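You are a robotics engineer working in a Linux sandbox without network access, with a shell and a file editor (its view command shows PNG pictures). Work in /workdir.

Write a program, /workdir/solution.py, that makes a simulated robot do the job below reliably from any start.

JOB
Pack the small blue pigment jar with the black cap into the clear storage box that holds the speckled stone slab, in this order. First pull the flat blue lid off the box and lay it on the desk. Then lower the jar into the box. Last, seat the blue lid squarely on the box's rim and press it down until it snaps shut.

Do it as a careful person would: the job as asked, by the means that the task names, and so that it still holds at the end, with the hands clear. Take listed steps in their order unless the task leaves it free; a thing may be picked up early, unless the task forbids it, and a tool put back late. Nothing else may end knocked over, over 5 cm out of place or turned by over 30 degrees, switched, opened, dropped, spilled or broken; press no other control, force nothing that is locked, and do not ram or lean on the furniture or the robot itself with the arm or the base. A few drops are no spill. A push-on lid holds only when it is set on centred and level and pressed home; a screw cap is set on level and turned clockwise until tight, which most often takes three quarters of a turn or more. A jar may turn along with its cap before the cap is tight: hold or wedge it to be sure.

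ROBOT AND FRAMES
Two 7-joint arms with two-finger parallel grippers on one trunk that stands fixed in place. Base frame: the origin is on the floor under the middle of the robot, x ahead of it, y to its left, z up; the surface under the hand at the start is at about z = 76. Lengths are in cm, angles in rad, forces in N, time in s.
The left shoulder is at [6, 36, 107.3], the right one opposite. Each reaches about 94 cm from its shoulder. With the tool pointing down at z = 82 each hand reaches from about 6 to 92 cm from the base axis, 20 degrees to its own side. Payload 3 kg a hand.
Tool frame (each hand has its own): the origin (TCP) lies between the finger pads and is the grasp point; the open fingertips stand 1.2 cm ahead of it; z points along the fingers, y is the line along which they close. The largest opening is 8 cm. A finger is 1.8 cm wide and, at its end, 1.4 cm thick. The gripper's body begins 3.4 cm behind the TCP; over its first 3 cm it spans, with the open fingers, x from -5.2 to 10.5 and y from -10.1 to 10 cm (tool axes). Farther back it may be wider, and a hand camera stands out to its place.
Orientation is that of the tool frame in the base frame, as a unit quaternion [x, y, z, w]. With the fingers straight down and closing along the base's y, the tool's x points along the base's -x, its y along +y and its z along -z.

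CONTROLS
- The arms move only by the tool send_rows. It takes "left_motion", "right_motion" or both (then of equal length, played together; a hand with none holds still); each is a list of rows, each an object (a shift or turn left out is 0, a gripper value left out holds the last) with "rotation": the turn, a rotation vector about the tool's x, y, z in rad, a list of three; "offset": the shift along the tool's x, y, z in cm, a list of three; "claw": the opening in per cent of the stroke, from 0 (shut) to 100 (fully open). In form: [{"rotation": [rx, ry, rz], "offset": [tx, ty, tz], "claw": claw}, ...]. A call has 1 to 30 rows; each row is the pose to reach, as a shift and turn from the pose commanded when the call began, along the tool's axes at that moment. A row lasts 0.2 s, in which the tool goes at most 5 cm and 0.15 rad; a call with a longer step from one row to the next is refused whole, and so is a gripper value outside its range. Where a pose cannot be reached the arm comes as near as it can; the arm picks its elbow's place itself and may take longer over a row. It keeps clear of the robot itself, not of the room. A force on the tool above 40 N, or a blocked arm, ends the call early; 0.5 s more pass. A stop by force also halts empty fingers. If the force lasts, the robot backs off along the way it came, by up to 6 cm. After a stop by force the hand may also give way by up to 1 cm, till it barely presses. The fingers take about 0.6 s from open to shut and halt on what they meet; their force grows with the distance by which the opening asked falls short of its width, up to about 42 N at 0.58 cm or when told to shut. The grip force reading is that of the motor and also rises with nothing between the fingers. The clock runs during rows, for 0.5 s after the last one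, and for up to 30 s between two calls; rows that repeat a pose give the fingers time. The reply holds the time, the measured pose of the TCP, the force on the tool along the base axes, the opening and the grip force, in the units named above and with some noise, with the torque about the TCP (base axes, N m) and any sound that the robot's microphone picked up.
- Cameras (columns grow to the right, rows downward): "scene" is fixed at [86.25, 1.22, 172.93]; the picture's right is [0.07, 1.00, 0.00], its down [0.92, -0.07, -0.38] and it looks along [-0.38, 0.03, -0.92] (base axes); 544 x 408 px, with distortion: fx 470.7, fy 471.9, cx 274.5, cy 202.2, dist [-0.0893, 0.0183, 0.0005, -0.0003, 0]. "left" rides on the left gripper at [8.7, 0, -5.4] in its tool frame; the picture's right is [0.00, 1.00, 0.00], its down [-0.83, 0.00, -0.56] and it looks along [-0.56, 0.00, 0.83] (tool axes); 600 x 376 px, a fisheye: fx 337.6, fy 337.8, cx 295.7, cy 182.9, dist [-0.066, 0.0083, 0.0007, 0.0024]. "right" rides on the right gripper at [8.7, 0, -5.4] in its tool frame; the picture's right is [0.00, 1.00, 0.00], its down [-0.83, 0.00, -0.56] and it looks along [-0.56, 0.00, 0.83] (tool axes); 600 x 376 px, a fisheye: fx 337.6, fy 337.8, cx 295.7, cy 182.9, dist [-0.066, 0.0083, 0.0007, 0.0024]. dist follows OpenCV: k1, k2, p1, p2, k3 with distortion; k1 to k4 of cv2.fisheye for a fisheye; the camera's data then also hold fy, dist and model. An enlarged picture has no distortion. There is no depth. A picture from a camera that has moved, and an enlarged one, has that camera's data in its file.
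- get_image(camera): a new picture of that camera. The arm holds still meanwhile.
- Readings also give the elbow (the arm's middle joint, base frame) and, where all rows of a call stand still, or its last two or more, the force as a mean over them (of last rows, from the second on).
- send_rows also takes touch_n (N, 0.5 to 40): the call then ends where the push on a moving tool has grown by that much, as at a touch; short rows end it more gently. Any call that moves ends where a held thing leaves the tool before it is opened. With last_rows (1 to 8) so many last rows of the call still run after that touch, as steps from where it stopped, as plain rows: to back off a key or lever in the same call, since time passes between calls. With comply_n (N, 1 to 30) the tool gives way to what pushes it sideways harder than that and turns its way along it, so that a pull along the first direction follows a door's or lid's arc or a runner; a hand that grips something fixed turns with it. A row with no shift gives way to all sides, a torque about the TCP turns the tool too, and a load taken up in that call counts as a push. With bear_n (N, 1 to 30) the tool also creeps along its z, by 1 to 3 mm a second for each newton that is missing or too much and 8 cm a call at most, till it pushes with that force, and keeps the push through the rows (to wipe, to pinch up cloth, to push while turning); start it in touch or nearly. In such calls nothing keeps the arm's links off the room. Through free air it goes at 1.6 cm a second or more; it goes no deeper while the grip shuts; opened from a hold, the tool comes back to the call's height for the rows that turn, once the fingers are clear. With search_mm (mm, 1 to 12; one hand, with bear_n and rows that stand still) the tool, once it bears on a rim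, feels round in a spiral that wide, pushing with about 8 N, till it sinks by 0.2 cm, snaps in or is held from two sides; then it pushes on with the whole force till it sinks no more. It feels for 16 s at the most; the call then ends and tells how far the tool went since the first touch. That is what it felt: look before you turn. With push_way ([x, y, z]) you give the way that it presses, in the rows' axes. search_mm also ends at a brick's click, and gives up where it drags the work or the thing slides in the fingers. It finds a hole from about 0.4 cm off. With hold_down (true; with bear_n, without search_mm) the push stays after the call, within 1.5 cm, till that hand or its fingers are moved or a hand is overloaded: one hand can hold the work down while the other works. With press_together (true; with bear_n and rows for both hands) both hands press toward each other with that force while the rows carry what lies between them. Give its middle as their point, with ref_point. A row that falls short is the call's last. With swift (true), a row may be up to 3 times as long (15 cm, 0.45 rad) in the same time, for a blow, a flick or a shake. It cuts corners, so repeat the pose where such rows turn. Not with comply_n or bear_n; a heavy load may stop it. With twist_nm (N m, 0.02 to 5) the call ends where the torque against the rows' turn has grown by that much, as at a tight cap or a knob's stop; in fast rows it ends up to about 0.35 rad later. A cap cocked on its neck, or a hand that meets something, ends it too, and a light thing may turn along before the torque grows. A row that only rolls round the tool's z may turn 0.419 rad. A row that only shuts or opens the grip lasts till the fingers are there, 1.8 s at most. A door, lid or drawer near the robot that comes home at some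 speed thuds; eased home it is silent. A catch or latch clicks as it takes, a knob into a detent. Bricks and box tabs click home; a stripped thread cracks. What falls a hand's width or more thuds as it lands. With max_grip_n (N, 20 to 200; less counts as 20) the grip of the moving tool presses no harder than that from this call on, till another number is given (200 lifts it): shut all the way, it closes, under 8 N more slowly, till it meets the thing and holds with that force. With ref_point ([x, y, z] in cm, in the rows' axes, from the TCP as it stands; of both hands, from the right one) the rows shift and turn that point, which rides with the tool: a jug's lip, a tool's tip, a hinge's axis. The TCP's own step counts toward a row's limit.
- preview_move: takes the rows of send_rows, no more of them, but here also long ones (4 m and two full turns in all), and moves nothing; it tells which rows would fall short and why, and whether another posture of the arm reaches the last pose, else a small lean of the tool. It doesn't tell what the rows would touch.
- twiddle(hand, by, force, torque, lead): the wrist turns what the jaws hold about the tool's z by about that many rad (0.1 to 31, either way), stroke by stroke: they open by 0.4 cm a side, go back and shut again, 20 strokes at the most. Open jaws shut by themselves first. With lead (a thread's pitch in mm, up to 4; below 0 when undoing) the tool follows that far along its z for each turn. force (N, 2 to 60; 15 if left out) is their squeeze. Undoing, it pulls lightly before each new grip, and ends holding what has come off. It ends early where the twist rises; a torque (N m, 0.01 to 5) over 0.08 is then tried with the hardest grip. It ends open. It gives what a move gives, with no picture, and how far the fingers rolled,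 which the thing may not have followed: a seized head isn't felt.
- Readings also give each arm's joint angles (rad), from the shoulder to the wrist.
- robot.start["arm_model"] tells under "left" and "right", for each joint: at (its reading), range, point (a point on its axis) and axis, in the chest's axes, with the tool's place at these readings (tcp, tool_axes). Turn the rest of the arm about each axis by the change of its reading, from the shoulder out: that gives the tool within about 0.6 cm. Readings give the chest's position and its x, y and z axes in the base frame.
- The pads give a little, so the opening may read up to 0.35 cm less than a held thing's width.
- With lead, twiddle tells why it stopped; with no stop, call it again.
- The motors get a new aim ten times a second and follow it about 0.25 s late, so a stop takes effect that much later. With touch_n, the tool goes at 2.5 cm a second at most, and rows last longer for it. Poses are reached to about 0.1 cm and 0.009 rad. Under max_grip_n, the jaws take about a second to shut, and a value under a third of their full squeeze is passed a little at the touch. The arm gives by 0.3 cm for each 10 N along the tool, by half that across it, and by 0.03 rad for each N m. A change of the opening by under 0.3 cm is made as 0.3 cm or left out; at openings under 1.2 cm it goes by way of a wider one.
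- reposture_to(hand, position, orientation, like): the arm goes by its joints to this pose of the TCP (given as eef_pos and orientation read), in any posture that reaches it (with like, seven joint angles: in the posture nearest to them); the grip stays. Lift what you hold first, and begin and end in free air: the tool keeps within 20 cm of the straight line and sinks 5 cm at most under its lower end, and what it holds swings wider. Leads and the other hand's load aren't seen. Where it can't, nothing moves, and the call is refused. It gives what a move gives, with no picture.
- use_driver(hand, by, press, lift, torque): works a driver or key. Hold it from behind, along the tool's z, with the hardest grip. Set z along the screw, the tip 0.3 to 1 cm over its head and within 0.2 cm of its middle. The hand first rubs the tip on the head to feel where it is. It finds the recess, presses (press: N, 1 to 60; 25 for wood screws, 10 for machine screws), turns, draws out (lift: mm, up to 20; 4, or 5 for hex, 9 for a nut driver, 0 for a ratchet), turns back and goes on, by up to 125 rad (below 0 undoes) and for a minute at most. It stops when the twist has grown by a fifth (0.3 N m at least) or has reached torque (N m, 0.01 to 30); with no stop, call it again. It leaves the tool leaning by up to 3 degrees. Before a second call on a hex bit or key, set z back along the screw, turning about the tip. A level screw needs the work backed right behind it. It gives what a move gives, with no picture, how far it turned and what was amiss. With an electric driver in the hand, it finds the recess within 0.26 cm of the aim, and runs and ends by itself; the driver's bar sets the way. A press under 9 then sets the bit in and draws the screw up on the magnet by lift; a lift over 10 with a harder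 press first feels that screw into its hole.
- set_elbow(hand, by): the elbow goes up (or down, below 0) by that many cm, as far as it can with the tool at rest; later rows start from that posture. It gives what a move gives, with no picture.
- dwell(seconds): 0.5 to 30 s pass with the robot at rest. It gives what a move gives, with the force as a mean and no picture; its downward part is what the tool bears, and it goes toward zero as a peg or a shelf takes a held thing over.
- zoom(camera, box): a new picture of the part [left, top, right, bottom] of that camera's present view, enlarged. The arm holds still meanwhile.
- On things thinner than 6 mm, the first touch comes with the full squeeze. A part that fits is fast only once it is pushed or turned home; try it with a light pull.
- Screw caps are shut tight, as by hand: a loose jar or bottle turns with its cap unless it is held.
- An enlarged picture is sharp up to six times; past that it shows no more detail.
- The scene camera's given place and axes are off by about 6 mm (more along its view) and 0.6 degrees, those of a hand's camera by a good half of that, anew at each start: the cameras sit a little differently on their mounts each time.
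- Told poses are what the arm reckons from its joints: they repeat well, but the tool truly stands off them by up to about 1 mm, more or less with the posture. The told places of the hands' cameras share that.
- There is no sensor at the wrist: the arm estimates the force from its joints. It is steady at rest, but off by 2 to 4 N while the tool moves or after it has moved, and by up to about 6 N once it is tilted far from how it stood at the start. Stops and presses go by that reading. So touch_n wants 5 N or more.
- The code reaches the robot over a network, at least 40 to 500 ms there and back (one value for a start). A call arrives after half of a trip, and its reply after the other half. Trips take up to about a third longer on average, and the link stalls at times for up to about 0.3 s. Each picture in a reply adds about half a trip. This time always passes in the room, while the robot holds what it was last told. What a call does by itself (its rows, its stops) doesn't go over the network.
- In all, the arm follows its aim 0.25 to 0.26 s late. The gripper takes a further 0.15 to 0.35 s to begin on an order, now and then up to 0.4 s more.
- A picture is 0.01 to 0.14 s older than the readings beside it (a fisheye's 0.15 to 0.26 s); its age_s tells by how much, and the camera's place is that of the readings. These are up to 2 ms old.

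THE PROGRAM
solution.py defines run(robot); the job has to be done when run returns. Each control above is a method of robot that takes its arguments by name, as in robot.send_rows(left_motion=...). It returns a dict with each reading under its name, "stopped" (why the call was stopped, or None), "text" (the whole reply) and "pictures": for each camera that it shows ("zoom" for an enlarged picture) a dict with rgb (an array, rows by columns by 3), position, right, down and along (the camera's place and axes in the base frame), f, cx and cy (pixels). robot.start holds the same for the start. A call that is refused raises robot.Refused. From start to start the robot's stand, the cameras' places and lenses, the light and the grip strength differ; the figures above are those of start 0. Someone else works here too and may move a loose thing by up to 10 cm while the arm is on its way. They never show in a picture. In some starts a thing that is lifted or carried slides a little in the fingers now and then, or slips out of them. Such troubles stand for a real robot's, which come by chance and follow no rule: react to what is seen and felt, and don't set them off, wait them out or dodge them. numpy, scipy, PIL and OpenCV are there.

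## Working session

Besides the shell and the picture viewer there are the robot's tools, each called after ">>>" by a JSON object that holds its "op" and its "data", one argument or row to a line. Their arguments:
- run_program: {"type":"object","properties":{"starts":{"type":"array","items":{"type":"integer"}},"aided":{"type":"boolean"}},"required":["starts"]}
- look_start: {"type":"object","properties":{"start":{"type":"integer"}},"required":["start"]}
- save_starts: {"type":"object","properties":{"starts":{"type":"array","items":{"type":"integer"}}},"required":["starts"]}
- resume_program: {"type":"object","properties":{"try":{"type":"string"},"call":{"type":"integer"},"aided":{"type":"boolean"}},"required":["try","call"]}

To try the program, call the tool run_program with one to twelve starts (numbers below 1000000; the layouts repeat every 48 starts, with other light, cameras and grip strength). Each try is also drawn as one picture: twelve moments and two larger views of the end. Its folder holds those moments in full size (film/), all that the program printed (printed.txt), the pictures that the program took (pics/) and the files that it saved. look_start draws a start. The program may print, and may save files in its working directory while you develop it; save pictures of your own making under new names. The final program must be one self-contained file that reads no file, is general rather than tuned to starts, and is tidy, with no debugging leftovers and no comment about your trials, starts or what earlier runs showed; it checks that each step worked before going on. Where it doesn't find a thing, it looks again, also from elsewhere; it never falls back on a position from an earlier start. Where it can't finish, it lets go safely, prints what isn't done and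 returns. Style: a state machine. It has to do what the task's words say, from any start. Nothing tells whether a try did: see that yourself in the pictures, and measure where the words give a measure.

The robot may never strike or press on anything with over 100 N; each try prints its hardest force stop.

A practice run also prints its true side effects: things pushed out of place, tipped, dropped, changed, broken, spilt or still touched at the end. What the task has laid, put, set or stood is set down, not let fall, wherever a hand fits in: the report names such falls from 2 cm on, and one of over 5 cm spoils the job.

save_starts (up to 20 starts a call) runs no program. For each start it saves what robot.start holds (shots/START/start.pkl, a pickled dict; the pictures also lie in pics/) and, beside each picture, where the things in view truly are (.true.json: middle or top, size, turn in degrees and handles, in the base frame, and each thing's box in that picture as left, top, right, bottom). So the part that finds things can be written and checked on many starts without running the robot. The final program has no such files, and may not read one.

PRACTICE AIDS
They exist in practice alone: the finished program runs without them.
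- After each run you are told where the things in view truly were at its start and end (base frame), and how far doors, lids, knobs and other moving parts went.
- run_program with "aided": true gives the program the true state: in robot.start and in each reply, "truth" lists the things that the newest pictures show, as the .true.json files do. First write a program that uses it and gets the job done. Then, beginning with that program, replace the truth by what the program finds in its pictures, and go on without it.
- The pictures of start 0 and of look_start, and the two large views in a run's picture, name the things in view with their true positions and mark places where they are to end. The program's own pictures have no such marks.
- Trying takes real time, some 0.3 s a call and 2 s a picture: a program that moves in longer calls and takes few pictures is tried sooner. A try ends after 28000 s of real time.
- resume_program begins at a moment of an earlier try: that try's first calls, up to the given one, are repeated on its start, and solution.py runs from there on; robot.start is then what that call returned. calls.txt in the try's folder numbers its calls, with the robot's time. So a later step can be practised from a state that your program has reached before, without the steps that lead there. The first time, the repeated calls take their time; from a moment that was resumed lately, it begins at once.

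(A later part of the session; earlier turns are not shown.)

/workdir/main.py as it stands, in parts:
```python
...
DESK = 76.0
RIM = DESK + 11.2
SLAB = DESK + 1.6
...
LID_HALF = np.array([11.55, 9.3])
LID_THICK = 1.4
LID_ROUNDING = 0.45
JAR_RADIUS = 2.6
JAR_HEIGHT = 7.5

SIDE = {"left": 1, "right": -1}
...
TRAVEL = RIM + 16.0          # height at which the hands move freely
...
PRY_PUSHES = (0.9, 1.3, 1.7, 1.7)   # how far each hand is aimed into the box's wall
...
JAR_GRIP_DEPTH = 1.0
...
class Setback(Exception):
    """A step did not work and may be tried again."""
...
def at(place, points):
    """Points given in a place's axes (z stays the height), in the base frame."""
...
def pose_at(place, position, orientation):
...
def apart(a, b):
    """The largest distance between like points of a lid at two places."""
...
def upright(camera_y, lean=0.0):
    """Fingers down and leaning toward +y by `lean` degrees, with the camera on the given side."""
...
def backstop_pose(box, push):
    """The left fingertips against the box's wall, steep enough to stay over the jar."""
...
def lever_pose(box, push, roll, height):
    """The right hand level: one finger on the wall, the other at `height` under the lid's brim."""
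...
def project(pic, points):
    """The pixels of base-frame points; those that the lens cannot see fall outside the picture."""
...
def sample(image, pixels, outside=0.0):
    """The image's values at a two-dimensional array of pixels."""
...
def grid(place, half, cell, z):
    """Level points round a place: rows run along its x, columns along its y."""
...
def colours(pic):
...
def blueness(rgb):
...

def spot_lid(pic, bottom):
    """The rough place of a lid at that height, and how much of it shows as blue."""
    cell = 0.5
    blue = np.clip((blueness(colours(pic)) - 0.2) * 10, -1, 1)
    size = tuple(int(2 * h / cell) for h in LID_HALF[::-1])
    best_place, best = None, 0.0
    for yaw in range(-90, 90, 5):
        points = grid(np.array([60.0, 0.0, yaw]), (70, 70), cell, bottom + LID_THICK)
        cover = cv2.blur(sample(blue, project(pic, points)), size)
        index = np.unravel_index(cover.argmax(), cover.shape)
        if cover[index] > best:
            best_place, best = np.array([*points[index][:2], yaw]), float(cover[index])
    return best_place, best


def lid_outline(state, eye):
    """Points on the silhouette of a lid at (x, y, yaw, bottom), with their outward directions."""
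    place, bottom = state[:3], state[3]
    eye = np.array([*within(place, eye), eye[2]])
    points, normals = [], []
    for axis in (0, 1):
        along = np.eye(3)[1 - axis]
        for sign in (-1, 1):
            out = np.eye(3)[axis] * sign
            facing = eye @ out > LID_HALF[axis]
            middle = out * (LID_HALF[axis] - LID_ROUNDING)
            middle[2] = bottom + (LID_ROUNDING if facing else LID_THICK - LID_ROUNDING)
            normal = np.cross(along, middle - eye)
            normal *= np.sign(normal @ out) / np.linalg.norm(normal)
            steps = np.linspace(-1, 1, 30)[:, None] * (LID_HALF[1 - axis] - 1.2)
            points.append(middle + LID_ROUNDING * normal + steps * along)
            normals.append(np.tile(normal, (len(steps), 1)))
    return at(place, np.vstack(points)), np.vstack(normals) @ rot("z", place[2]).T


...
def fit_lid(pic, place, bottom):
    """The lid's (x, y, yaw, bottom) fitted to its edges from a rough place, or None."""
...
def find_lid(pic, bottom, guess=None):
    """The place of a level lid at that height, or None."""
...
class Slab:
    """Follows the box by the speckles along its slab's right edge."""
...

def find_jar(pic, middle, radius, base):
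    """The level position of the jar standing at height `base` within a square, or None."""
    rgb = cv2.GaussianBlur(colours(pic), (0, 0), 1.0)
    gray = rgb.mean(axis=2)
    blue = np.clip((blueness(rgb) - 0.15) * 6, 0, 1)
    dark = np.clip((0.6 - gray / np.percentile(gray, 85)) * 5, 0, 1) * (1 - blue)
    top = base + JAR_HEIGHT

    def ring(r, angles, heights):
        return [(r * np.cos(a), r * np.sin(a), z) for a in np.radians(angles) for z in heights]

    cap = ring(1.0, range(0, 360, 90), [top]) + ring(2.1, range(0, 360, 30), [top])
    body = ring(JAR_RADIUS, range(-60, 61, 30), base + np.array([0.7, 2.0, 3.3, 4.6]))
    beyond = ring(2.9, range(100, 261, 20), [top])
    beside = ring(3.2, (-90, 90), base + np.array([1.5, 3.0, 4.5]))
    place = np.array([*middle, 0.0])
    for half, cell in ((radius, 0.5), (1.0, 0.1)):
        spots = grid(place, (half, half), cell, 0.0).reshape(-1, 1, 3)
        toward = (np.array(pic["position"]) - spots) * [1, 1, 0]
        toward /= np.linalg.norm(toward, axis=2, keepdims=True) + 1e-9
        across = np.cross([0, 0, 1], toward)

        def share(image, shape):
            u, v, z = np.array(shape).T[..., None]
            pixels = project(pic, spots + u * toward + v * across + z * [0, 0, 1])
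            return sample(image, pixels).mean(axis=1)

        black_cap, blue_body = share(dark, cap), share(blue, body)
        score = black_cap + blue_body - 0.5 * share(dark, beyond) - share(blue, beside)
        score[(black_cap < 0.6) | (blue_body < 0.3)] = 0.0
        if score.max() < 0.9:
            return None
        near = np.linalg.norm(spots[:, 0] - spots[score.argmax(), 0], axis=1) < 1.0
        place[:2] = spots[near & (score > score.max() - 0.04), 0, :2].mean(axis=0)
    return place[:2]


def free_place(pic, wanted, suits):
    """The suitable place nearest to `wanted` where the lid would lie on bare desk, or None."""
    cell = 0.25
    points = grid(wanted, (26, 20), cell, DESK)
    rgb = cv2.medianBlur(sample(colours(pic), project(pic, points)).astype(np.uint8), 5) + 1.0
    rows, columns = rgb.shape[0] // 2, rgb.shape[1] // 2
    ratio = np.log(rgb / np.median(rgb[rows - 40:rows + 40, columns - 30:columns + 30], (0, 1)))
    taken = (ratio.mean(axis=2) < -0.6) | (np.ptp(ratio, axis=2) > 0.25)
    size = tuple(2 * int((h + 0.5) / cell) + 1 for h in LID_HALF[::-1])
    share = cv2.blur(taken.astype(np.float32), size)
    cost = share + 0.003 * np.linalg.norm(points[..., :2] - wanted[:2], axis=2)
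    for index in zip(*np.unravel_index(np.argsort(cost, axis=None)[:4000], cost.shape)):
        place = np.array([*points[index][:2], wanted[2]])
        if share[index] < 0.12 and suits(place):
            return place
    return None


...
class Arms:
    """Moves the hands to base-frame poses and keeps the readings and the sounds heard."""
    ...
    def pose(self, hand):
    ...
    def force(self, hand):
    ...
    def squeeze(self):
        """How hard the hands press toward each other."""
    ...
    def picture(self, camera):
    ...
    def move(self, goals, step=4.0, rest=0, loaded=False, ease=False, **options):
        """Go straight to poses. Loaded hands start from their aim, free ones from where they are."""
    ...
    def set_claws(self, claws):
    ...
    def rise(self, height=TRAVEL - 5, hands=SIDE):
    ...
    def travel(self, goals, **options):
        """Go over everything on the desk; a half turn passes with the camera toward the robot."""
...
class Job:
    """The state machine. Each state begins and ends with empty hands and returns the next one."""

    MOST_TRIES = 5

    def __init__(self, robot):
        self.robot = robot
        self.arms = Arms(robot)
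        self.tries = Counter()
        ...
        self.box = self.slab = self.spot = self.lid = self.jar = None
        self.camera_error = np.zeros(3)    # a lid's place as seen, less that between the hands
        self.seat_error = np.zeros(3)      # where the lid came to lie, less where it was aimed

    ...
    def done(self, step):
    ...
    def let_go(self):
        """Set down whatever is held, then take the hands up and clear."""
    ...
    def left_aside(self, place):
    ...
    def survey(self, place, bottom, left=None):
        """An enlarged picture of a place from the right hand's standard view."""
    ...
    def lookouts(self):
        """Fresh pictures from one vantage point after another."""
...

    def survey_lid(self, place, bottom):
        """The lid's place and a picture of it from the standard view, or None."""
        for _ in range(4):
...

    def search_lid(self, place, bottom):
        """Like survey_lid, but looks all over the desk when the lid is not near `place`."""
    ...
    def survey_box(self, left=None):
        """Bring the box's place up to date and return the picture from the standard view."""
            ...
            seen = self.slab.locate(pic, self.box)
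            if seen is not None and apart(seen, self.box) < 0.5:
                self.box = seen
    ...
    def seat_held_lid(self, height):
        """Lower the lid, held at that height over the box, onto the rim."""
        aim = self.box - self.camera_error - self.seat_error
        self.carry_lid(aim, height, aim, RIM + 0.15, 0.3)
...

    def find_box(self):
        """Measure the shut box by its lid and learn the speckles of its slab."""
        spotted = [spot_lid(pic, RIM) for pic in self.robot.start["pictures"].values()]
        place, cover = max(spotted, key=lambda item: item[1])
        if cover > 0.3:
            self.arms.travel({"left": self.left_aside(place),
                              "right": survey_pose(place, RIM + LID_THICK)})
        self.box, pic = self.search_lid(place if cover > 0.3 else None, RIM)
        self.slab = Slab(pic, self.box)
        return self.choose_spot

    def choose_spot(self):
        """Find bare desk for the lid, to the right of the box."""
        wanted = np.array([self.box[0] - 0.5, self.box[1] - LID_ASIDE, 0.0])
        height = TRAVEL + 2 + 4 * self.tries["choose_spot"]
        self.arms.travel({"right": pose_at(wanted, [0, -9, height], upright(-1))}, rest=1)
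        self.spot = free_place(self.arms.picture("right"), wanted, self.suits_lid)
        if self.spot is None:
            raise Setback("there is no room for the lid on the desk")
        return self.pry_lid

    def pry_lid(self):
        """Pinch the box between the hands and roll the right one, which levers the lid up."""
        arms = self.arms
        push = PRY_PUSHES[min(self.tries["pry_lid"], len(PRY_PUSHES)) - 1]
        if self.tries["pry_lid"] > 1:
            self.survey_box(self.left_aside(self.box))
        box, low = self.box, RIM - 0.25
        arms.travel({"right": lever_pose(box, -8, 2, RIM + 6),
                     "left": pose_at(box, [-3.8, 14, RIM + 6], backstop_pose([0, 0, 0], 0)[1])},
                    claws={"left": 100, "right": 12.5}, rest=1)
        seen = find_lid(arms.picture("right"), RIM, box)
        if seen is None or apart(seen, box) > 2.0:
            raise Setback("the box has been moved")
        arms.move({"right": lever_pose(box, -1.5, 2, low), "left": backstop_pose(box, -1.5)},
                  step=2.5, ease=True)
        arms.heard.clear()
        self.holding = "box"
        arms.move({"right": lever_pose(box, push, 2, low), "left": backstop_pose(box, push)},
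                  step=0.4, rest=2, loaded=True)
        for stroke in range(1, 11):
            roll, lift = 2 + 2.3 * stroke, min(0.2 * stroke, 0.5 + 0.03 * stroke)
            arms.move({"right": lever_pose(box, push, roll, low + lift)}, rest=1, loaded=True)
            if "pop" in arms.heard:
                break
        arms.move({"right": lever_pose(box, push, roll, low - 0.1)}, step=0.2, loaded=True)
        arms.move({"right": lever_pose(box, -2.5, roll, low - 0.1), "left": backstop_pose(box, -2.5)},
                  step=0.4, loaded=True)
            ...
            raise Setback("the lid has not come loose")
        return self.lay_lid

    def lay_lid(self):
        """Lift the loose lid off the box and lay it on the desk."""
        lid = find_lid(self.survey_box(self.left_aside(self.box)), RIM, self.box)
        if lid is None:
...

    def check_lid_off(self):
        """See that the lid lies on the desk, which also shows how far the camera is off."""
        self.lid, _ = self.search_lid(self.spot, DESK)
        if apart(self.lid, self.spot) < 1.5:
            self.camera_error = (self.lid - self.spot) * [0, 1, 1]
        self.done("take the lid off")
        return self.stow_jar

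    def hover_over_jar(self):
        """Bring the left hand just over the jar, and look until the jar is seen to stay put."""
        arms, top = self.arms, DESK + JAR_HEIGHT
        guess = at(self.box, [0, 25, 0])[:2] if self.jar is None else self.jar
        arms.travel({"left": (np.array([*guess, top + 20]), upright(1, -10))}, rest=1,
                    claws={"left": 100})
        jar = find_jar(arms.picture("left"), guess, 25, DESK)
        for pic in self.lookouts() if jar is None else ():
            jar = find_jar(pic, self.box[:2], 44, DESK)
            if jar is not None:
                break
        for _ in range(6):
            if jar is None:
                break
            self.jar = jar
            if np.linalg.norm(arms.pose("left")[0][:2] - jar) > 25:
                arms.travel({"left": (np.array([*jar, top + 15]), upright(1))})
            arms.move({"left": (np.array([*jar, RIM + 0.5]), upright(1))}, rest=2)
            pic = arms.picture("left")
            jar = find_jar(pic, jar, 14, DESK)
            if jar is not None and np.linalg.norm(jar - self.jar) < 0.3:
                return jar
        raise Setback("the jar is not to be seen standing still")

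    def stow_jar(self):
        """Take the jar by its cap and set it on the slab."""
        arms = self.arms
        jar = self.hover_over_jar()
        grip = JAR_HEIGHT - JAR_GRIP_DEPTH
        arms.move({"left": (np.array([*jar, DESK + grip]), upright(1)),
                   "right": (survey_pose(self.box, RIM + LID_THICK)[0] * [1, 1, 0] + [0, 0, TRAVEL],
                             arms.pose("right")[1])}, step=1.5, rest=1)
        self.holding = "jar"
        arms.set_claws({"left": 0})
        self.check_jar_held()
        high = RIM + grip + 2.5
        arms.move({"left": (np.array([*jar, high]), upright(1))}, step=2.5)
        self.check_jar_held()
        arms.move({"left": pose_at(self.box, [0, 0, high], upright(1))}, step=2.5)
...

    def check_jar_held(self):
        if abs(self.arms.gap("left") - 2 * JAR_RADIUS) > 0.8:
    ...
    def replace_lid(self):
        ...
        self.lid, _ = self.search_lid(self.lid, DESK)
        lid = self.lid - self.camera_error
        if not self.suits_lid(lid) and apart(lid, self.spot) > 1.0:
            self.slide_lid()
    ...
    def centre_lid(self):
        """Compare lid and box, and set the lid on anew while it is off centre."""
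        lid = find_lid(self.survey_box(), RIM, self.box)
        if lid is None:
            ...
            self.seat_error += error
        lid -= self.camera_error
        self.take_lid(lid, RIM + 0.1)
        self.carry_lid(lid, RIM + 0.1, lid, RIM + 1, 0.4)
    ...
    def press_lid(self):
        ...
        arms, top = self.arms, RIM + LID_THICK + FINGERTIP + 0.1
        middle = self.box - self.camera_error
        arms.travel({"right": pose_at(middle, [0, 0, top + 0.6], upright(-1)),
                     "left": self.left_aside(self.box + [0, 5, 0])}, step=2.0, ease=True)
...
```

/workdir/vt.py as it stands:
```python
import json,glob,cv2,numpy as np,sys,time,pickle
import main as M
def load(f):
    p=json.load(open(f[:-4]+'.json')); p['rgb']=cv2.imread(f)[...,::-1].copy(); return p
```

```bash
cd /workdir; cat > t2.py <<'EOF'
from vt import *
np.set_printoptions(precision=2,suppress=True,linewidth=150)
E={c:[] for c in ('scene','left','right')}; J={c:[] for c in E}; best=[]
for s in range(48):
    st=pickle.load(open('shots/%d/start.pkl'%s,'rb'))
    tr={}
    for c in E:
        for t in json.load(open('shots/%d/pics/000_%s.true.json'%(s,c)))['things']: tr[t['name']]=t
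    b=np.array([*tr['storage box lid']['centre'][:2],0.]); sp=[]
    for c,p in st['pictures'].items():
        g,cv=M.spot_lid(p,M.RIM); sp.append((cv,g))
        f=M.fit_lid(p,g,M.RIM) if cv>0.3 else None
        if f is not None: E[c].append(f-[*b,M.RIM])
        j=M.find_jar(p,b[:2],44,M.DESK)
        if j is not None:
            J[c].append(j-b[:2]-[3,25])
            if np.abs(J[c][-1]).max()>2.5: print('jar false',s,c,j)
    cv,g=max(sp,key=lambda x:x[0]); best.append([cv,*(g-b)])
best=np.array(best); print('best cover min',best[:,0].min(),'max err',np.abs(best[:,1:]).max(0))
for c in E:
    e=np.array(E[c]); print(c,len(e),'lid mean',e.mean(0),'sd',e.std(0),'max',np.abs(e).max(0))
    e=np.array(J[c]); print(c,len(e),'jar median',np.median(e,0),'sd',e.std(0))
for s in range(4):
    for f in sorted(glob.glob('runs/018_start%d/pics/*left.png'%s))[3:]:
        p=load(f); t=time.time(); m=np.array(p['position'][:2])-[0,8.7]
        print(s,f[-12:-4],np.round(p['position'],1),M.find_jar(p,m,14,M.DESK),M.find_jar(p,m,8,M.SLAB),'%.2f'%(time.time()-t))
EOF
python t2.py
```

```text
jar false 7 right [89.59  7.31]
jar false 16 right [63.91 28.18]
jar false 17 right [69.37 24.62]
jar false 18 scene [55.88 15.36]
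jar false 18 right [81.63 24.92]
jar false 19 right [63.87 32.52]
jar false 23 right [86.   26.22]
jar false 26 scene [40.33  6.93]
jar false 33 right [83.03 21.49]
jar false 34 scene [46.07  5.21]
jar false 37 scene [102.97   9.65]
jar false 37 right [78.4  19.29]
jar false 38 right [76.89 25.96]
jar false 43 scene [48.35 15.2 ]
best cover min 0.9325748682022095 max err [30.18 85.56 80.  ]
scene 47 lid mean [-0.09 -0.01  0.06 -0.  ] sd [0.69 0.59 0.32 0.61] max [1.72 1.5  0.75 1.38]
scene 47 jar median [-0.09  0.15] sd [7.41 6.29]
left 39 lid mean [ 0.07 -0.31 -0.13 -0.2 ] sd [0.37 0.24 0.25 0.44] max [1.   0.73 0.59 1.  ]
left 42 jar median [ 0.66 -0.23] sd [0.36 0.32]
right 29 lid mean [-0.05  0.06 -0.03 -0.16] sd [0.3  0.23 0.22 0.4 ] max [0.65 0.63 0.39 0.94]
right 46 jar median [ 0.02 -0.39] sd [6.6  4.08]
0 050_left [ 65.4  28.6 109.3] None None 0.05
0 056_left [67.9 33.7 98.7] [68.01 24.75] None 0.05
0 058_left [68.  33.7 91.8] [67.88 24.45] None 0.05
0 061_left [68.  33.6 87.9] [68.05 24.15] None 0.05
0 065_left [ 68.   33.7 101.4] [72.28 10.45] None 0.05
0 069_left [ 65.2   8.6 101.3] [ 69.42 -14.41] None 0.05
0 076_left [ 65.1   8.8 105.3] [65.19 -0.49] [65.24 -0.23] 0.05
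1 052_left [ 60.3  28.4 109.5] [62.63 23.89] [62.58 24.01] 0.05
1 058_left [63.  33.5 98.7] [62.48 23.69] None 0.05
1 060_left [63.  33.6 91.7] [64.73 29.15] None 0.05
1 063_left [65.3 39.4 87.8] [64.71 31.96] None 0.05
1 067_left [ 65.2  39.3 101.2] [60.24 18.38] None 0.05
1 071_left [ 60.    8.5 101.2] [ 54.7  -13.09] None 0.05
1 078_left [ 60.    8.6 105.2] [59.96 -0.23] [59.94 -0.06] 0.06
2 052_left [ 55.1  33.4 109.5] [57.7 29.2] [57.65 29.3 ] 0.05
2 058_left [57.9 38.6 98.7] [57.55 28.93] None 0.05
2 060_left [58.  38.6 91.8] None None 0.05
2 064_left [58.1 47.8 87.8] [57.53 38.9 ] None 0.05
2 067_left [ 58.   47.8 101.3] [53.08 24.25] None 0.05
2 071_left [ 55.1  13.6 101.2] [ 57.69 -10.  ] None 0.05
2 078_left [ 55.   13.7 105.3] [54.58  3.67] [54.63  4.26] 0.05
3 050_left [ 65.1  33.5 109.6] [68.44 29.67] [68.47 29.77] 0.05
3 056_left [68.  38.7 98.8] [68.23 29.15] [67.65 30.42] 0.05
3 058_left [68.  38.6 91.8] [68.34 29.07] None 0.05
3 061_left [68.1 38.6 88. ] [68.31 28.94] None 0.05
3 065_left [ 68.   38.6 101.3] [72.59 14.96] None 0.05
3 069_left [ 65.   13.7 101.3] None None 0.04
3 076_left [ 65.1  13.8 105.4] [65.42  4.25] [65.47  4.39] 0.05
```

```bash
cd /workdir; cat > t3.py <<'EOF'
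from vt import *
o=[]
for s,n,j in ((0,'056',(68,25)),(0,'058',(68,25)),(1,'058',(63,25)),(3,'056',(68,30)),(3,'058',(68,30)),(2,'060',(58.1,39.1))):
    p=load('runs/018_start%d/pics/%s_left.png'%(s,n)); im=cv2.resize(p['rgb'][...,::-1],None,fx=2,fy=2,interpolation=cv2.INTER_CUBIC)
    a=np.linspace(0,6.3,60)
    for z in (76,81.5,83.5):
        px=M.project(p,np.c_[j[0]+2.6*np.cos(a),j[1]+2.6*np.sin(a),a*0+z])*2+0.5
        cv2.polylines(im,[px.astype(np.int32)],False,(0,255,0),1)
    o.append(im[:700,380:830])
cv2.imwrite('/tmp/m.png',np.vstack([np.hstack(o[:3]),np.hstack(o[3:])]))
EOF
python t3.py
```

```text
(no output)
```

View /tmp/m.png

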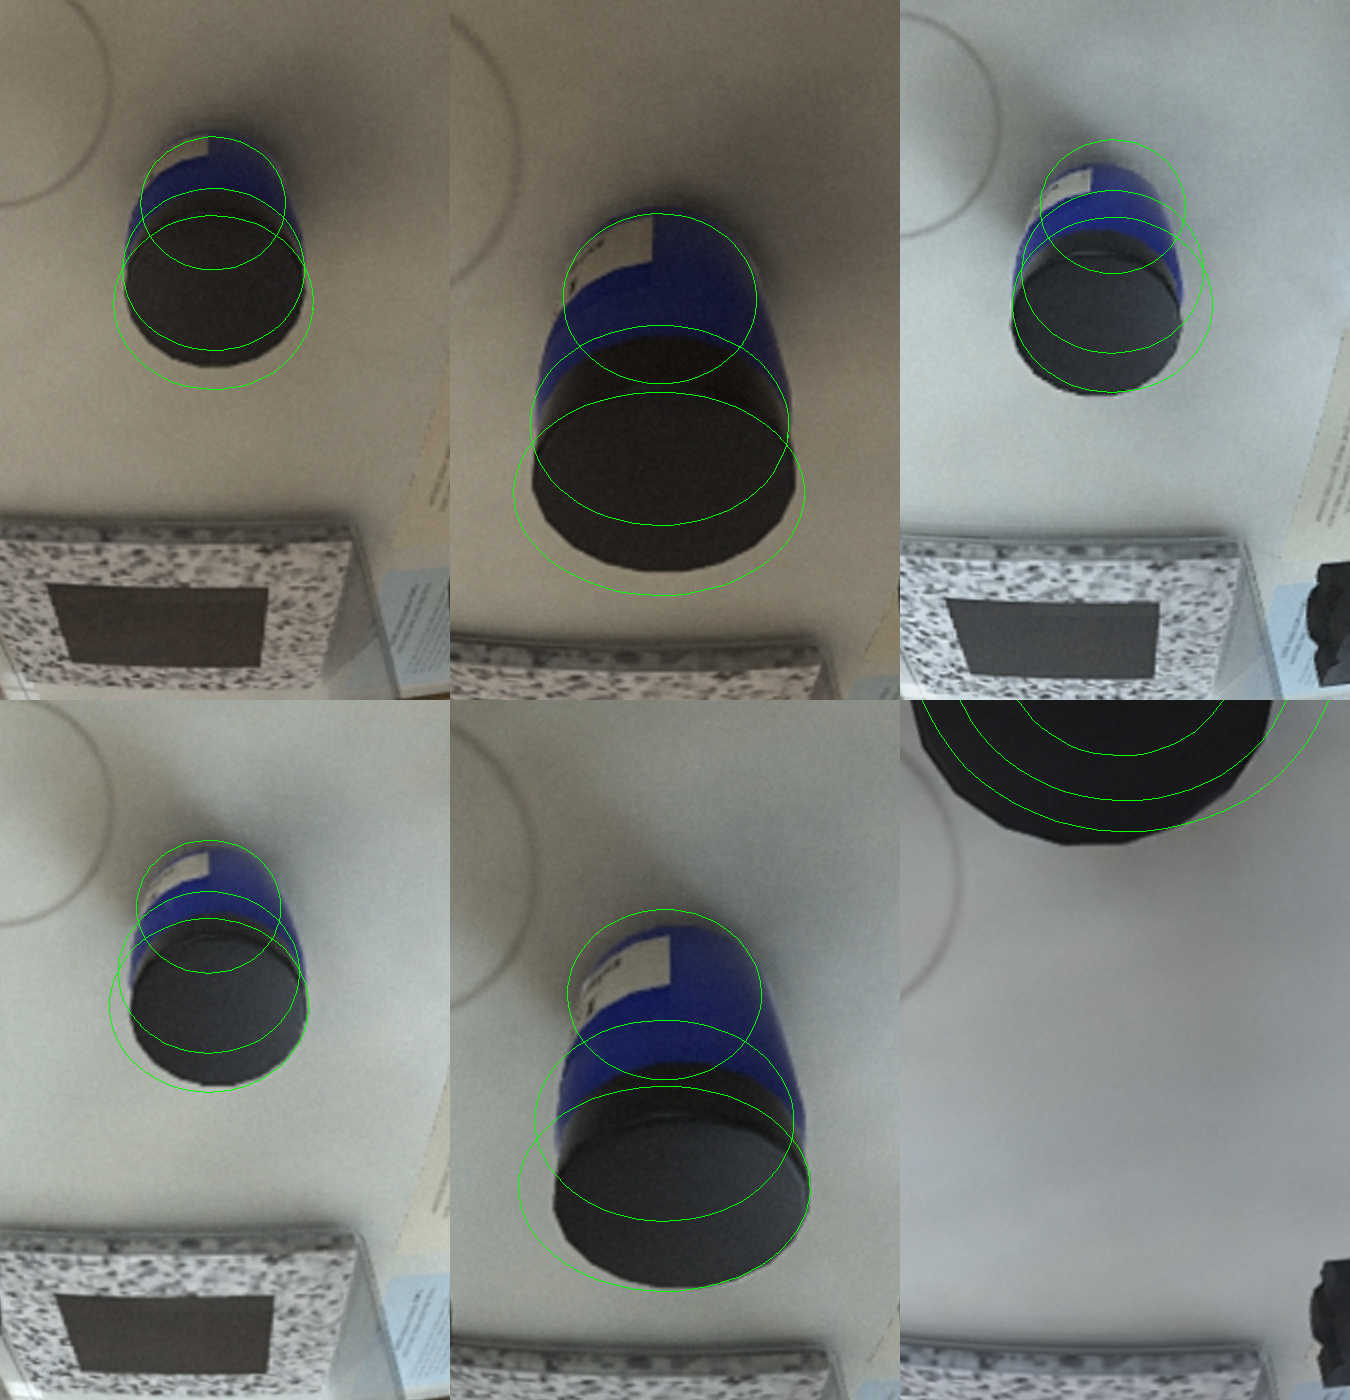

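```bash
cd /workdir; python - <<'EOF'
import re
s=open('main.py').read()
a=s.index('def spot_lid'); b=s.index('def lid_outline')
s=s[:a]+'''def spot_lid(pic, bottom):
    """The rough place of a lid at that height, and how well blue fills it and no more."""
    cell = 0.5
    blue = np.clip((blueness(colours(pic)) - 0.2) * 10, -1, 1)
    inner, outer = (tuple(int(2 * (h + more) / cell) for h in LID_HALF[::-1]) for more in (0, 4))
    best_place, best = None, 0.0
    for yaw in range(-90, 90, 5):
        points = grid(np.array([60.0, 0.0, yaw]), (70, 70), cell, bottom + LID_THICK)
        top_view = sample(blue, project(pic, points))
        cover = cv2.blur(top_view, inner) - np.maximum(cv2.blur(top_view, outer) - 0.4, 0) * 1.5
        index = np.unravel_index(cover.argmax(), cover.shape)
        if cover[index] > best:
            best_place, best = np.array([*points[index][:2], yaw]), float(cover[index])
    return best_place, best


'''+s[b:]
a=s.index('def find_jar'); b=s.index('def free_place')
s=s[:a]+'''def find_jar(pic, middle, radius, base):
    """The level position of the jar standing at height `base` within a square, or None."""
    rgb = cv2.GaussianBlur(colours(pic), (0, 0), 1.0)
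    gray = rgb.mean(axis=2)
    blue = np.clip((blueness(rgb) - 0.15) * 6, 0, 1)
    dark = np.clip((0.7 - gray / np.percentile(gray, 85)) * 4, 0, 1) * (1 - blue)
    top = [base + JAR_HEIGHT]

    def share(image, spots, radius, angles, heights):
        """The image's mean on rings round each spot; angles count from the camera's side."""
        toward = np.arctan2(*(np.array(pic["position"]) - spots)[:, 1::-1].T)
        angle, z = (part.ravel() for part in np.meshgrid(np.radians(angles), heights))
        angle = toward[:, None] + angle
        points = np.stack([radius * np.cos(angle), radius * np.sin(angle), z + 0 * angle], axis=-1)
        return sample(image, project(pic, spots[:, None] + points)).mean(axis=1)

    far = np.arange(90, 271, 15)
    spots = grid(np.array([*middle, 0.0]), (radius, radius), 0.5, 0.0).reshape(-1, 3)
    cap = (share(dark, spots, 0.8, far[::4], top) + share(dark, spots, 1.8, far * 2, top)) / 2
    body = share(blue, spots, JAR_RADIUS, np.arange(-60, 61, 30), base + np.arange(0.7, 5, 1.3))
    beside = share(blue, spots, JAR_RADIUS + 1, (-110, -90, 90, 110), base + np.arange(1.5, 5, 1.5))
    beyond = share(dark, spots, CAP_RADIUS + 0.7, far, top)
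    fits = (cap > 0.7) & (body > 0.35) & (beside < 0.2) & ((beyond < 0.35) | (base > DESK))
    if not fits.any():
        return None
    rough = spots[np.argmax((cap + body - beside - beyond + 2) * fits)]
    spots = grid(rough, (1.0, 1.0), 0.05, 0.0).reshape(-1, 3)
    edge = (share(dark, spots, CAP_RADIUS - 0.15, far, top)
            - share(dark, spots, CAP_RADIUS + 0.15, far, top))
    return spots[edge > edge.max() - 0.05, :2].mean(axis=0)


'''+s[b:]
s=s.replace("JAR_RADIUS = 2.6\n","JAR_RADIUS = 2.6\nCAP_RADIUS = 2.35\n")
open('main.py','w').write(s)
EOF
python t2.py | grep -v "_left.*101\.[234]"; cat > t4.py <<'EOF'
from vt import *
np.set_printoptions(precision=2,suppress=True,linewidth=150)
for s,b in enumerate([(65,0),(60,0),(55,5),(65,5)]):
    b=np.array([*b,0.])
    p1=load('runs/018_start%d/pics/003_zoom.png'%s); p2=load('runs/018_start%d/pics/008_right.png'%s)
    a=M.fit_lid(p1,b,M.RIM)-[*b,M.RIM]; c=M.fit_lid(p2,b,M.RIM)-[*b,M.RIM]; m=(a+c)/2
    print(a,c,'mean',m,'y corr %.2f'%(m[1]+m[3]*1.75))
EOF
python t4.py
```

```text
jar false 9 right [55.62 24.51]
jar false 10 right [67.95 22.31]
jar false 13 scene [63.5 18. ]
jar false 16 scene [99.05  0.83]
jar false 16 right [64.29 28.59]
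jar false 17 right [60.66 25.63]
jar false 18 right [61.75 25.26]
jar false 24 right [59.68 21.6 ]
jar false 26 right [54.04 22.7 ]
jar false 35 right [63.06 26.67]
jar false 46 right [60.03 22.08]
best cover min 0.9325748682022095 max err [30.19 82.27 80.  ]
scene 47 lid mean [-0.09 -0.01  0.06 -0.  ] sd [0.69 0.59 0.32 0.61] max [1.72 1.5  0.75 1.38]
scene 32 jar median [-0.23  0.11] sd [6.43 4.71]
left 39 lid mean [ 0.07 -0.31 -0.13 -0.2 ] sd [0.37 0.24 0.25 0.44] max [1.   0.73 0.59 1.  ]
left 48 jar median [ 0.   -0.12] sd [0.33 0.23]
right 33 lid mean [ 0.91 -2.41  2.61 -0.13] sd [ 5.39 13.96 15.    0.44] max [31.37 81.38 87.43  1.17]
right 24 jar median [-0.03 -0.8 ] sd [2.27 2.89]
0 050_left [ 65.4  28.6 109.3] None None 0.06
0 056_left [67.9 33.7 98.7] [68.04 25.54] [68.02 26.48] 0.07
0 058_left [68.  33.7 91.8] [68.06 25.5 ] None 0.06
0 061_left [68.  33.6 87.9] [68.1  25.35] None 0.06
0 076_left [ 65.1   8.8 105.3] [65.13 -0.58] [65.12  0.32] 0.07
1 052_left [ 60.3  28.4 109.5] [62.39 24.3 ] [62.18 24.72] 0.07
1 058_left [63.  33.5 98.7] [62.56 24.65] [62.64 25.82] 0.07
1 060_left [63.  33.6 91.7] [64.44 30.01] None 0.06
1 063_left [65.3 39.4 87.8] [65.11 32.7 ] None 0.06
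1 078_left [ 60.    8.6 105.2] [59.92 -0.14] [59.92  0.71] 0.07
2 052_left [ 55.1  33.4 109.5] [57.52 29.53] [57.28 29.93] 0.07
2 058_left [57.9 38.6 98.7] [57.58 29.82] [57.67 30.92] 0.07
2 060_left [58.  38.6 91.8] None None 0.05
2 064_left [58.1 47.8 87.8] [57.74 39.62] None 0.06
2 078_left [ 55.   13.7 105.3] [54.62  3.73] [54.47  4.29] 0.06
3 050_left [ 65.1  33.5 109.6] [68.2 29.9] [67.88 30.26] 0.07
3 056_left [68.  38.7 98.8] [68.2 30. ] [68.2  30.97] 0.06
3 058_left [68.  38.6 91.8] [68.28 29.89] [67.8  31.91] 0.06
3 061_left [68.1 38.6 88. ] [68.28 30.2 ] None 0.06
3 076_left [ 65.1  13.8 105.4] [65.34  4.16] [65.32  5.08] 0.07
[-0.06  0.13  0.06 -0.39] [-0.1   0.28  0.5  -0.01] mean [-0.08  0.21  0.28 -0.2 ] y corr -0.14
[ 0.22  0.47 -0.2  -0.73] [-0.18  0.83  0.55 -0.38] mean [ 0.02  0.65  0.18 -0.55] y corr -0.31
[ 0.01  0.4   0.06 -0.27] [-0.31  0.41  0.16 -0.38] mean [-0.15  0.4   0.11 -0.32] y corr -0.17
[ 0.01  0.22  0.04 -0.05] [ 0.07  0.15  0.21 -0.22] mean [ 0.04  0.18  0.12 -0.14] y corr -0.06
```

```bash
cd /workdir; python - <<'EOF'
s=open('main.py').read()
def rep(a,b,c=1):
    global s
    assert s.count(a)>=1,a
    s=s.replace(a,b) if c==0 else s.replace(a,b,c)
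def between(a,b,new):
    global s
    i=s.index(a); j=s.index(b,i); s=s[:i]+new+s[j:]
rep('''        index = np.unravel_index(cover.argmax(), cover.shape)
''','''        cover *= (np.abs(points[..., 0] - 58) < 28) & (np.abs(points[..., 1]) < 55)
        index = np.unravel_index(cover.argmax(), cover.shape)
''')
rep('grid(np.array([60.0, 0.0, yaw]), (70, 70), cell','grid(np.array([58.0, 0.0, yaw]), (75, 75), cell')
rep('''        self.camera_error = np.zeros(3)    # a lid's place as seen, less that between the hands
''','''        self.camera_error = np.zeros(3)    # a lid's place in the standard view, less its true one
''')
between('    def survey_lid(','    def search_lid(','''    def lid_in(self, pic, bottom, guess):
        """The true place of the lid in a picture from the standard view, or None."""
        seen = find_lid(pic, bottom, guess)
        return None if seen is None else seen - self.camera_error

    def survey_lid(self, place, bottom):
        """The lid's place and a picture of it from the standard view, or None."""
        for _ in range(4):
            pic = self.survey(place, bottom)
            seen = self.lid_in(pic, bottom, place)
            if seen is None:
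                seen, cover = spot_lid(self.arms.picture("right"), bottom)
                if cover < 0.3 or apart(seen, place) < 1:
                    return None
            elif apart(seen, place) < 1.5:
                return seen, pic
            place = seen
        return None

''')
rep('''            if seen is not None and apart(seen, self.box) < 0.5:''','''            if seen is not None and apart(seen, self.box) < 1.0:''')
rep('self.box - self.camera_error - self.seat_error','self.box - self.seat_error',0)
between('    def find_box(','    def choose_spot(','''    def find_box(self):
        """Measure the shut box by its lid, seen twice with the camera rolled half a turn.

        The camera's errors across its view cancel in the mean of the two; that along its view
        shows in the lid's height.
        """
        arms = self.arms
        place, pic = self.search_lid(self.box, RIM)
        first = fit_lid(pic, place + self.camera_error, RIM)
        arms.travel({"right": lever_pose(place, -11.5, 2, RIM + 11),
                     "left": pose_at(place, [-3.8, 15, RIM + 11], upright(-1, -40))},
                    claws={"left": 100, "right": 12.5}, rest=3)
        second = fit_lid(arms.picture("right"), place, RIM)
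        self.box = place
        if first is None or second is None or apart(first[:3], second[:3]) > 2.5:
            raise Setback("the two views of the box do not agree")
        mean = (first + second) / 2
        self.box = np.array([*at(mean, [0, 1.3 * (mean[3] - RIM), 0])[:2], mean[2]])
        self.camera_error = first[:3] - self.box
        self.slab = Slab(pic, self.box)
        return self.pry_lid

''')
# reorder: choose_spot after pry_lid
i=s.index('    def choose_spot('); j=s.index('    def pry_lid('); cs=s[i:j]; s=s[:i]+s[j:]
cs=cs.replace('return self.pry_lid','return self.lay_lid')
between('    def pry_lid(','    def lay_lid(','''    def pry_lid(self):
        """Pinch the box between the hands and roll the right one, which levers the lid up."""
        arms, box, low = self.arms, self.box, RIM - 0.25
        push = PRY_PUSHES[min(self.tries["pry_lid"], len(PRY_PUSHES)) - 1]
        arms.move({"right": lever_pose(box, -2, 2, low), "left": backstop_pose(box, -2)},
                  step=3.0, ease=True)
        seen = find_lid(arms.picture("right"), RIM, box)
        if seen is None or apart(seen, box) > 2.0:
            return self.find_box
        arms.heard.clear()
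        self.holding = "box"
        try:
            arms.move({"right": lever_pose(box, push, 2, low), "left": backstop_pose(box, push)},
                      step=0.4, rest=2, loaded=True)
            for stroke in range(1, 11):
                roll, lift = 2 + 2.3 * stroke, min(0.2 * stroke, 0.5 + 0.03 * stroke)
                arms.move({"right": lever_pose(box, push, roll, low + lift)}, rest=1, loaded=True)
                if "pop" in arms.heard:
                    break
            arms.move({"right": lever_pose(box, push, roll, low - 0.1)}, step=0.2, loaded=True)
        except Setback as setback:
            print(f"pry_lid: {setback}")
        self.let_go()
        return self.choose_spot if "pop" in arms.heard else self.find_box

'''+cs)
rep('lid = find_lid(self.survey_box(self.left_aside(self.box)), RIM, self.box)','lid = self.lid_in(self.survey_box(self.left_aside(self.box)), RIM, self.box)')
rep('lid = find_lid(self.survey_box(), RIM, self.box)','lid = self.lid_in(self.survey_box(), RIM, self.box)')
between('    def check_lid_off(','    def check_jar_held(','''    def check_lid_off(self):
        """See that the lid lies on the desk."""
        self.lid, _ = self.search_lid(self.spot, DESK)
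        self.done("take the lid off")
        return self.stow_jar

    def search_jar(self):
        """The jar's rough position on the desk, from above where it was last and then elsewhere."""
        guess = at(self.box, [0, 25, 0])[:2] if self.jar is None else self.jar
        self.arms.travel({"left": (np.array([*guess, TRAVEL + 3]), upright(-1, 10))}, rest=1,
                         claws={"left": 100})
        jar = find_jar(self.arms.picture("left"), guess, 20, DESK)
        for pic in self.lookouts() if jar is None else ():
            jar = find_jar(pic, self.box[:2], 44, DESK)
            if jar is not None:
                break
        if jar is None:
            raise Setback("the jar is not to be seen standing on the desk")
        return jar

    def look_at_jar(self, camera_y):
        """The jar as seen from just over where it is thought to be, or None."""
        arms, goal = self.arms, (np.array([*self.jar, RIM + 2]), upright(camera_y))
        if np.linalg.norm(arms.pose("left")[0] - goal[0]) < 12 and \\
                arms.pose("left")[1][:, 0] @ goal[1][:, 0] > 0:
            arms.move({"left": goal}, rest=2)
        else:
            arms.travel({"left": goal}, rest=2)
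        return find_jar(arms.picture("left"), self.jar, 14, DESK)

    def locate_jar(self):
        """Hover until the jar stays put; the mean of two opposite views is where it stands."""
        seen = None
        for _ in range(6):
            self.jar = self.search_jar() if seen is None else seen
            seen = self.look_at_jar(-1)
            if seen is None or np.linalg.norm(seen - self.jar) > 0.4:
                continue
            opposite = self.look_at_jar(1)
            if opposite is not None and np.linalg.norm(opposite - seen) < 3.0:
                self.jar = (seen + opposite) / 2
                return opposite
            seen = opposite
        raise Setback("the jar is not to be seen standing still")

    def stow_jar(self):
        """Take the jar by its cap and set it on the slab."""
        arms, grip = self.arms, JAR_HEIGHT - JAR_GRIP_DEPTH
        arms.rise(hands=["right"])
        seen = self.locate_jar()
        touched = arms.move({"left": (np.array([*self.jar, DESK + grip]), upright(1))}, step=0.5,
                            touch_n=8)
        again = find_jar(arms.picture("left"), self.jar, 10, DESK)
        if touched or again is None or np.linalg.norm(again - seen) > 1.2:
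            raise Setback("the jar has been moved")
        self.holding = "jar"
        arms.set_claws({"left": 0})
        self.check_jar_held()
        high = RIM + grip + 2.5
        arms.move({"left": (np.array([*self.jar, high]), upright(1))}, step=2.5)
        self.check_jar_held()
        self.survey_box()
        arms.move({"left": pose_at(self.box, [0, 0, high], upright(1))}, step=2.5)
        self.check_jar_held()
        aimed = self.box
        self.survey_box()
        if apart(aimed, self.box) > 1:
            arms.move({"left": pose_at(self.box, [0, 0, high], upright(1))}, step=2.5)
        arms.move({"left": pose_at(self.box, [0, 0, SLAB + grip + 2.5], upright(1))}, step=2.0)
        arms.move({"left": pose_at(self.box, [0, 0, SLAB + grip - 0.6], upright(1))}, step=0.25,
                  touch_n=5)
        arms.set_claws({"left": 100})
        self.holding = None
        return self.check_jar

''')
rep('''        self.check_jar_held()
        self.survey_box()
        arms.move({"left": pose_at(self.box, [0, 0, high], upright(1))}, step=2.5)
''','''        self.check_jar_held()
        arms.move({"left": pose_at(self.box, [0, 0, high], upright(1))}, step=2.5)
''')
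rep('''        arms.rise(hands=["right"])
        seen = self.locate_jar()''','''        self.survey_box(self.left_aside(self.box))
        seen = self.locate_jar()''')
rep('''        lid = self.lid - self.camera_error
''','''        lid = self.lid
''')
rep('''        lid -= self.camera_error
''','')
rep('''        middle = self.box - self.camera_error
''','''        middle = self.box
''')
rep('MOST_TRIES = 5','MOST_TRIES = 6')
open('main.py','w').write(s)
EOF
cat > dev.py <<'EOF'


# ---- practice logging
np.set_printoptions(precision=2, suppress=True, linewidth=200)
_N={'clear storage box':'B','storage box lid':'L','lapis jar':'J','ink slab':'S'}
class _Proxy:
    def __init__(s,r):
        s._r=r; s.Refused=r.Refused; s.start=r.start; s.T={}; s.prev={}; s.note(r.start,True)
    def note(s,rep,quiet=False):
        for t in rep.get('truth') or []:
            n=_N.get(t['name'])
            if not n: continue
            k=np.array([*t['centre'],((t.get('yaw') or 0)+(90 if n!='S' else 0)+90)%180-90,t.get('tilt') or 0]); s.T[n]=k
            p=s.prev.get(n)
            if p is None: s.prev[n]=k
            elif n!='S' and (np.abs(p-k)[:3].max()>0.35 or np.abs(p-k)[3:].max()>1.5):
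                s.prev[n]=k; print('{%s %s}'%(n,' '.join('%g'%v for v in k)),end=' ')
    def __getattr__(s,name):
        f=getattr(s._r,name)
        def g(**kw):
            rep=f(**kw)
            if name in('get_image','zoom'): s.note(rep)
            elif name=='send_rows':
                for l in rep['text'].split('\n'):
                    if not l.startswith(('left_','right_','clock','chest','left joints','right joints','stops so far')) and l.strip():
                        print('<%s>'%l[:90 if 'touch' not in l else 24],end=' ')
            return rep
        return g
def _wrap(name,after=None):
    f=getattr(Job,name)
    def g(self,*a,**k):
        if after is None: print('\n'+name+'@%.0f'%self.arms.reading['clock'],end=' ')
        r=f(self,*a,**k)
        if after: after(self,r,a)
        return r
    g.__name__=name; setattr(Job,name,g)
def _t(self,n): return self.robot.T[n][[0,1,3]]
_wrap('find_box',lambda s,r,a:print('err',s.box-_t(s,'B'),'cam',s.camera_error,end=' '))
_wrap('choose_spot',lambda s,r,a:print('spot',s.spot-s.box,end=' '))
_wrap('locate_jar',lambda s,r,a:print('jarerr',s.jar-s.robot.T['J'][:2],end=' '))
_wrap('lid_in',lambda s,r,a:print('lid-box',r-s.box,'true',_t(s,'L')-_t(s,'B'),end=' ') if r is not None and a[1]==RIM and s.slab else None)
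_wrap('take_lid',lambda s,r,a:print('sq%.0f'%s.arms.squeeze(),end=' '))
for _n in ('find_box','pry_lid','lay_lid','stow_jar','replace_lid','centre_lid','press_lid','slide_lid'):
    if hasattr(Job,_n): _wrap(_n)
_play=Arms.play
def _p(self,*a,**k):
    n=set(self.heard); r=_play(self,*a,**k)
    if self.heard-n: print('F',self.force('right'),'was',getattr(self,'_f',None),end=' ')
    self._f=self.force('right')
    return r
Arms.play=_p
def run(robot):
    Job(_Proxy(robot)).run()
EOF
cat > mk.sh <<'EOF'
#!/bin/bash
cat main.py "$@" > solution.py
EOF
./mk.sh dev.py; python -c "import solution"
```

```text
(no output)
```

>>> {"op": "run_program", "data": {
  "starts": [0,1],
  "aided": true
}}

```text
start 0: the program ran to its end; ended at 192 s after 112 calls; force stops 0; side effects: none; picture: runs/019_start0/film.png
truly, at the start (base frame, cm): clear storage box middle [65.0, 0.0, 81.6], turned -90.0 degrees; lapis jar middle [68.0, 25.0, 79.7], turned -90.0 degrees; storage box lid middle [65.0, 0.0, 87.9], turned -90.0 degrees; ink slab middle [65.0, 0.0, 77.0], turned 0.0 degrees
truly, at the end (base frame, cm): clear storage box middle [65.1, -0.1, 81.6], turned -89.0 degrees; lapis jar middle [68.0, 25.0, 79.7], turned -90.0 degrees; storage box lid middle [65.1, -15.1, 82.7], turned -89.0 degrees; ink slab middle [65.1, -0.1, 77.0], turned 1.0 degrees; padded envelope middle [83.4, -22.0, 76.4], turned -87.0 degrees; certificate middle [83.2, 13.0, 76.0], turned -92.0 degrees; leaflet middle [83.2, -4.0, 76.0], its own corners [[78.0, 3.5, 76.0], [77.9, -11.5, 76.0], [88.4, -11.5, 76.0], [88.4, 3.5, 76.0]], 100% lying open; price list middle [83.2, 30.0, 76.0], its own corners [[77.7, 37.3, 76.0], [78.2, 22.3, 76.0], [88.7, 22.7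, 76.0], [88.2, 37.7, 76.0]], 100% lying open; ink pad middle [83.0, -37.0, 76.7], turned -90.0 degrees; tare key middle [92.3, 16.5, 78.9], slid to -0.0 (shut 0.0, open 0.3); letter scale switch middle [92.1, 28.3, 79.3], slid to 0.0 (shut 0.0, open 1.4); desk stamp drawer middle [74.1, 26.6, 65.0], slid to 0.0 (shut 0.0, open 36.0); seal embosser lever middle [104.0, -15.5, 88.5], turned to -0.0 degrees (shut 0.0, open 20.0); rubber stamp middle [81.0, -48.0, 79.7], turned -90.0 degrees; blunt pencil middle [78.5, 49.8, 76.4], turned 1.0 degrees; adder plus key middle [93.9, 37.5, 79.5], slid to -0.0 (shut 0.0, open 0.3)
truly, parts that move: seal embosser lever turns from 0 (shut) to 20 (open) degrees: -0 at the start, -0 to -0 on the way, -0 at the end; desk stamp drawer slides from 0 (shut) to 360 (open) mm: 0 at the start, 0 to 0 on the way, 0 at the end; letter scale switch slides from 0 (shut) to 14 (open) mm: 0 at the start, 0 to 0 on the way, 0 at the end; tare key slides from 0 (shut) to 3 (open) mm: -0 at the start, -0 to -0 on the way, -0 at the end; desk card drawer slides from 0 (shut) to 360 (open) mm: 0 at the start, 0 to 0 on the way, 0 at the end; hole punch lever turns from 0 (shut) to 20 (open) degrees: -0 at the start, -0 to -0 on the way, -0 at the end; adder plus key slides from 0 (shut) to 3 (open) mm: -0 at the start, -0 to -0 on the way, -0 at the end

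find_box@0 err [-0.1  -0.04  0.27] cam [ 0.02  0.18 -0.14] 
pry_lid@13 <heard: pop> F [ -2.2 -15.9  -1.6] was [ -2.8 -15.7  -4. ] spot [ -0.5  -28.    -0.27] 
lay_lid@36 lid-box [ 0.01 -0.01 -0.04] true [0. 0. 0.] sq14 <left hand out of reach, approached as far as the arm can: row 9 (row 9: the arm would meet> lay_lid: the lid slipped from between the hands

lay_lid@55 {L 65.1 -15.1 82.7 1 41} lay_lid: the box is not to be seen

lay_lid@78 lay_lid: the box is not to be seen

lay_lid@106 lay_lid: the box is not to be seen

lay_lid@133 lay_lid: the box is not to be seen

lay_lid@160 lay_lid: the box is not to be seen
Not done: take the lid off, put the jar into the box, snap the lid shut. Stuck at lay_lid: the box is not to be seen.

start 1: the program ran to its end; ended at 184 s after 111 calls; force stops 0; side effects: none; picture: runs/019_start1/film.png
truly, at the start (base frame, cm): clear storage box middle [60.0, 0.0, 81.6], turned -90.0 degrees; lapis jar middle [63.0, 25.0, 79.7], turned -90.0 degrees; storage box lid middle [60.0, 0.0, 87.9], turned -90.0 degrees; ink slab middle [60.0, 0.0, 77.0], turned 0.0 degrees; padded envelope middle [78.4, -22.0, 76.4], turned -87.0 degrees
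truly, at the end (base frame, cm): clear storage box middle [60.1, 0.0, 81.6], turned -89.0 degrees; lapis jar middle [63.0, 25.0, 79.7], turned -90.0 degrees; storage box lid middle [61.4, -15.6, 82.7], turned -84.0 degrees; ink slab middle [60.1, 0.0, 77.0], turned 1.0 degrees; padded envelope middle [78.4, -22.0, 76.4], turned -87.0 degrees; certificate middle [78.2, 13.0, 76.0], turned -92.0 degrees; leaflet middle [78.2, -4.0, 76.0], its own corners [[73.0, 3.5, 76.0], [72.9, -11.5, 76.0], [83.4, -11.5, 76.0], [83.4, 3.5, 76.0]], 100% lying open; price list middle [78.2, 30.0, 76.0], its own corners [[72.7, 37.3, 76.0], [73.2, 22.3, 76.0], [83.7, 22.7, 76.0], [83.2, 37.7, 76.0]], 100% lying open; ink pad middle [78.0, -37.0, 76.7], turned -90.0 degrees; tare key middle [87.3, 16.5, 78.9], slid to -0.0 (shut 0.0, open 0.3); letter scale switch middle [87.1, 28.3, 79.3], slid to 0.0 (shut 0.0, open 1.4); desk stamp drawer middle [69.1, 26.6, 65.0], slid to 0.0 (shut 0.0, open 36.0); seal embosser lever middle [99.0, -15.5, 88.5], turned to -0.0 degrees (shut 0.0, open 20.0); rubber stamp middle [76.0, -48.0, 79.7], turned -90.0 degrees; blunt pencil middle [73.5, 49.8, 76.4], turned 1.0 degrees; adder plus key middle [88.9, 37.5, 79.5], slid to -0.0 (shut 0.0, open 0.3)
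truly, parts that move: seal embosser lever turns from 0 (shut) to 20 (open) degrees: -0 at the start, -0 to -0 on the way, -0 at the end; desk card drawer slides from 0 (shut) to 360 (open) mm: 0 at the start, 0 to 0 on the way, 0 at the end; desk stamp drawer slides from 0 (shut) to 360 (open) mm: 0 at the start, 0 to 0 on the way, 0 at the end; letter scale switch slides from 0 (shut) to 14 (open) mm: 0 at the start, 0 to 0 on the way, 0 at the end; tare key slides from 0 (shut) to 3 (open) mm: -0 at the start, -0 to -0 on the way, -0 at the end; hole punch lever turns from 0 (shut) to 20 (open) degrees: -0 at the start, -0 to -0 on the way, -0 at the end; adder plus key slides from 0 (shut) to 3 (open) mm: -0 at the start, -0 to -0 on the way, -0 at the end

find_box@0 err [-0.01 -0.01  0.24] cam [ 0.23  0.49 -0.34] 
pry_lid@12 <heard: pop> F [  2.2 -15.   -3.8] was [  2.6 -13.7  -5.5] spot [ -0.5  -28.    -0.24] 
lay_lid@34 lid-box [ 0.03 -0.01 -0.06] true [0.1 0.  0. ] sq15 <left hand out of reach, approached as far as the arm can: row 9 (row 9: the arm would meet> lay_lid: the lid slipped from between the hands

lay_lid@52 {L 61.4 -15.6 82.7 6 38} lay_lid: the box is not to be seen

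lay_lid@75 lay_lid: the box is not to be seen

lay_lid@100 lay_lid: the box is not to be seen

lay_lid@126 lay_lid: the box is not to be seen

lay_lid@153 lay_lid: the box is not to be seen
Not done: take the lid off, put the jar into the box, snap the lid shut. Stuck at lay_lid: the box is not to be seen.
```

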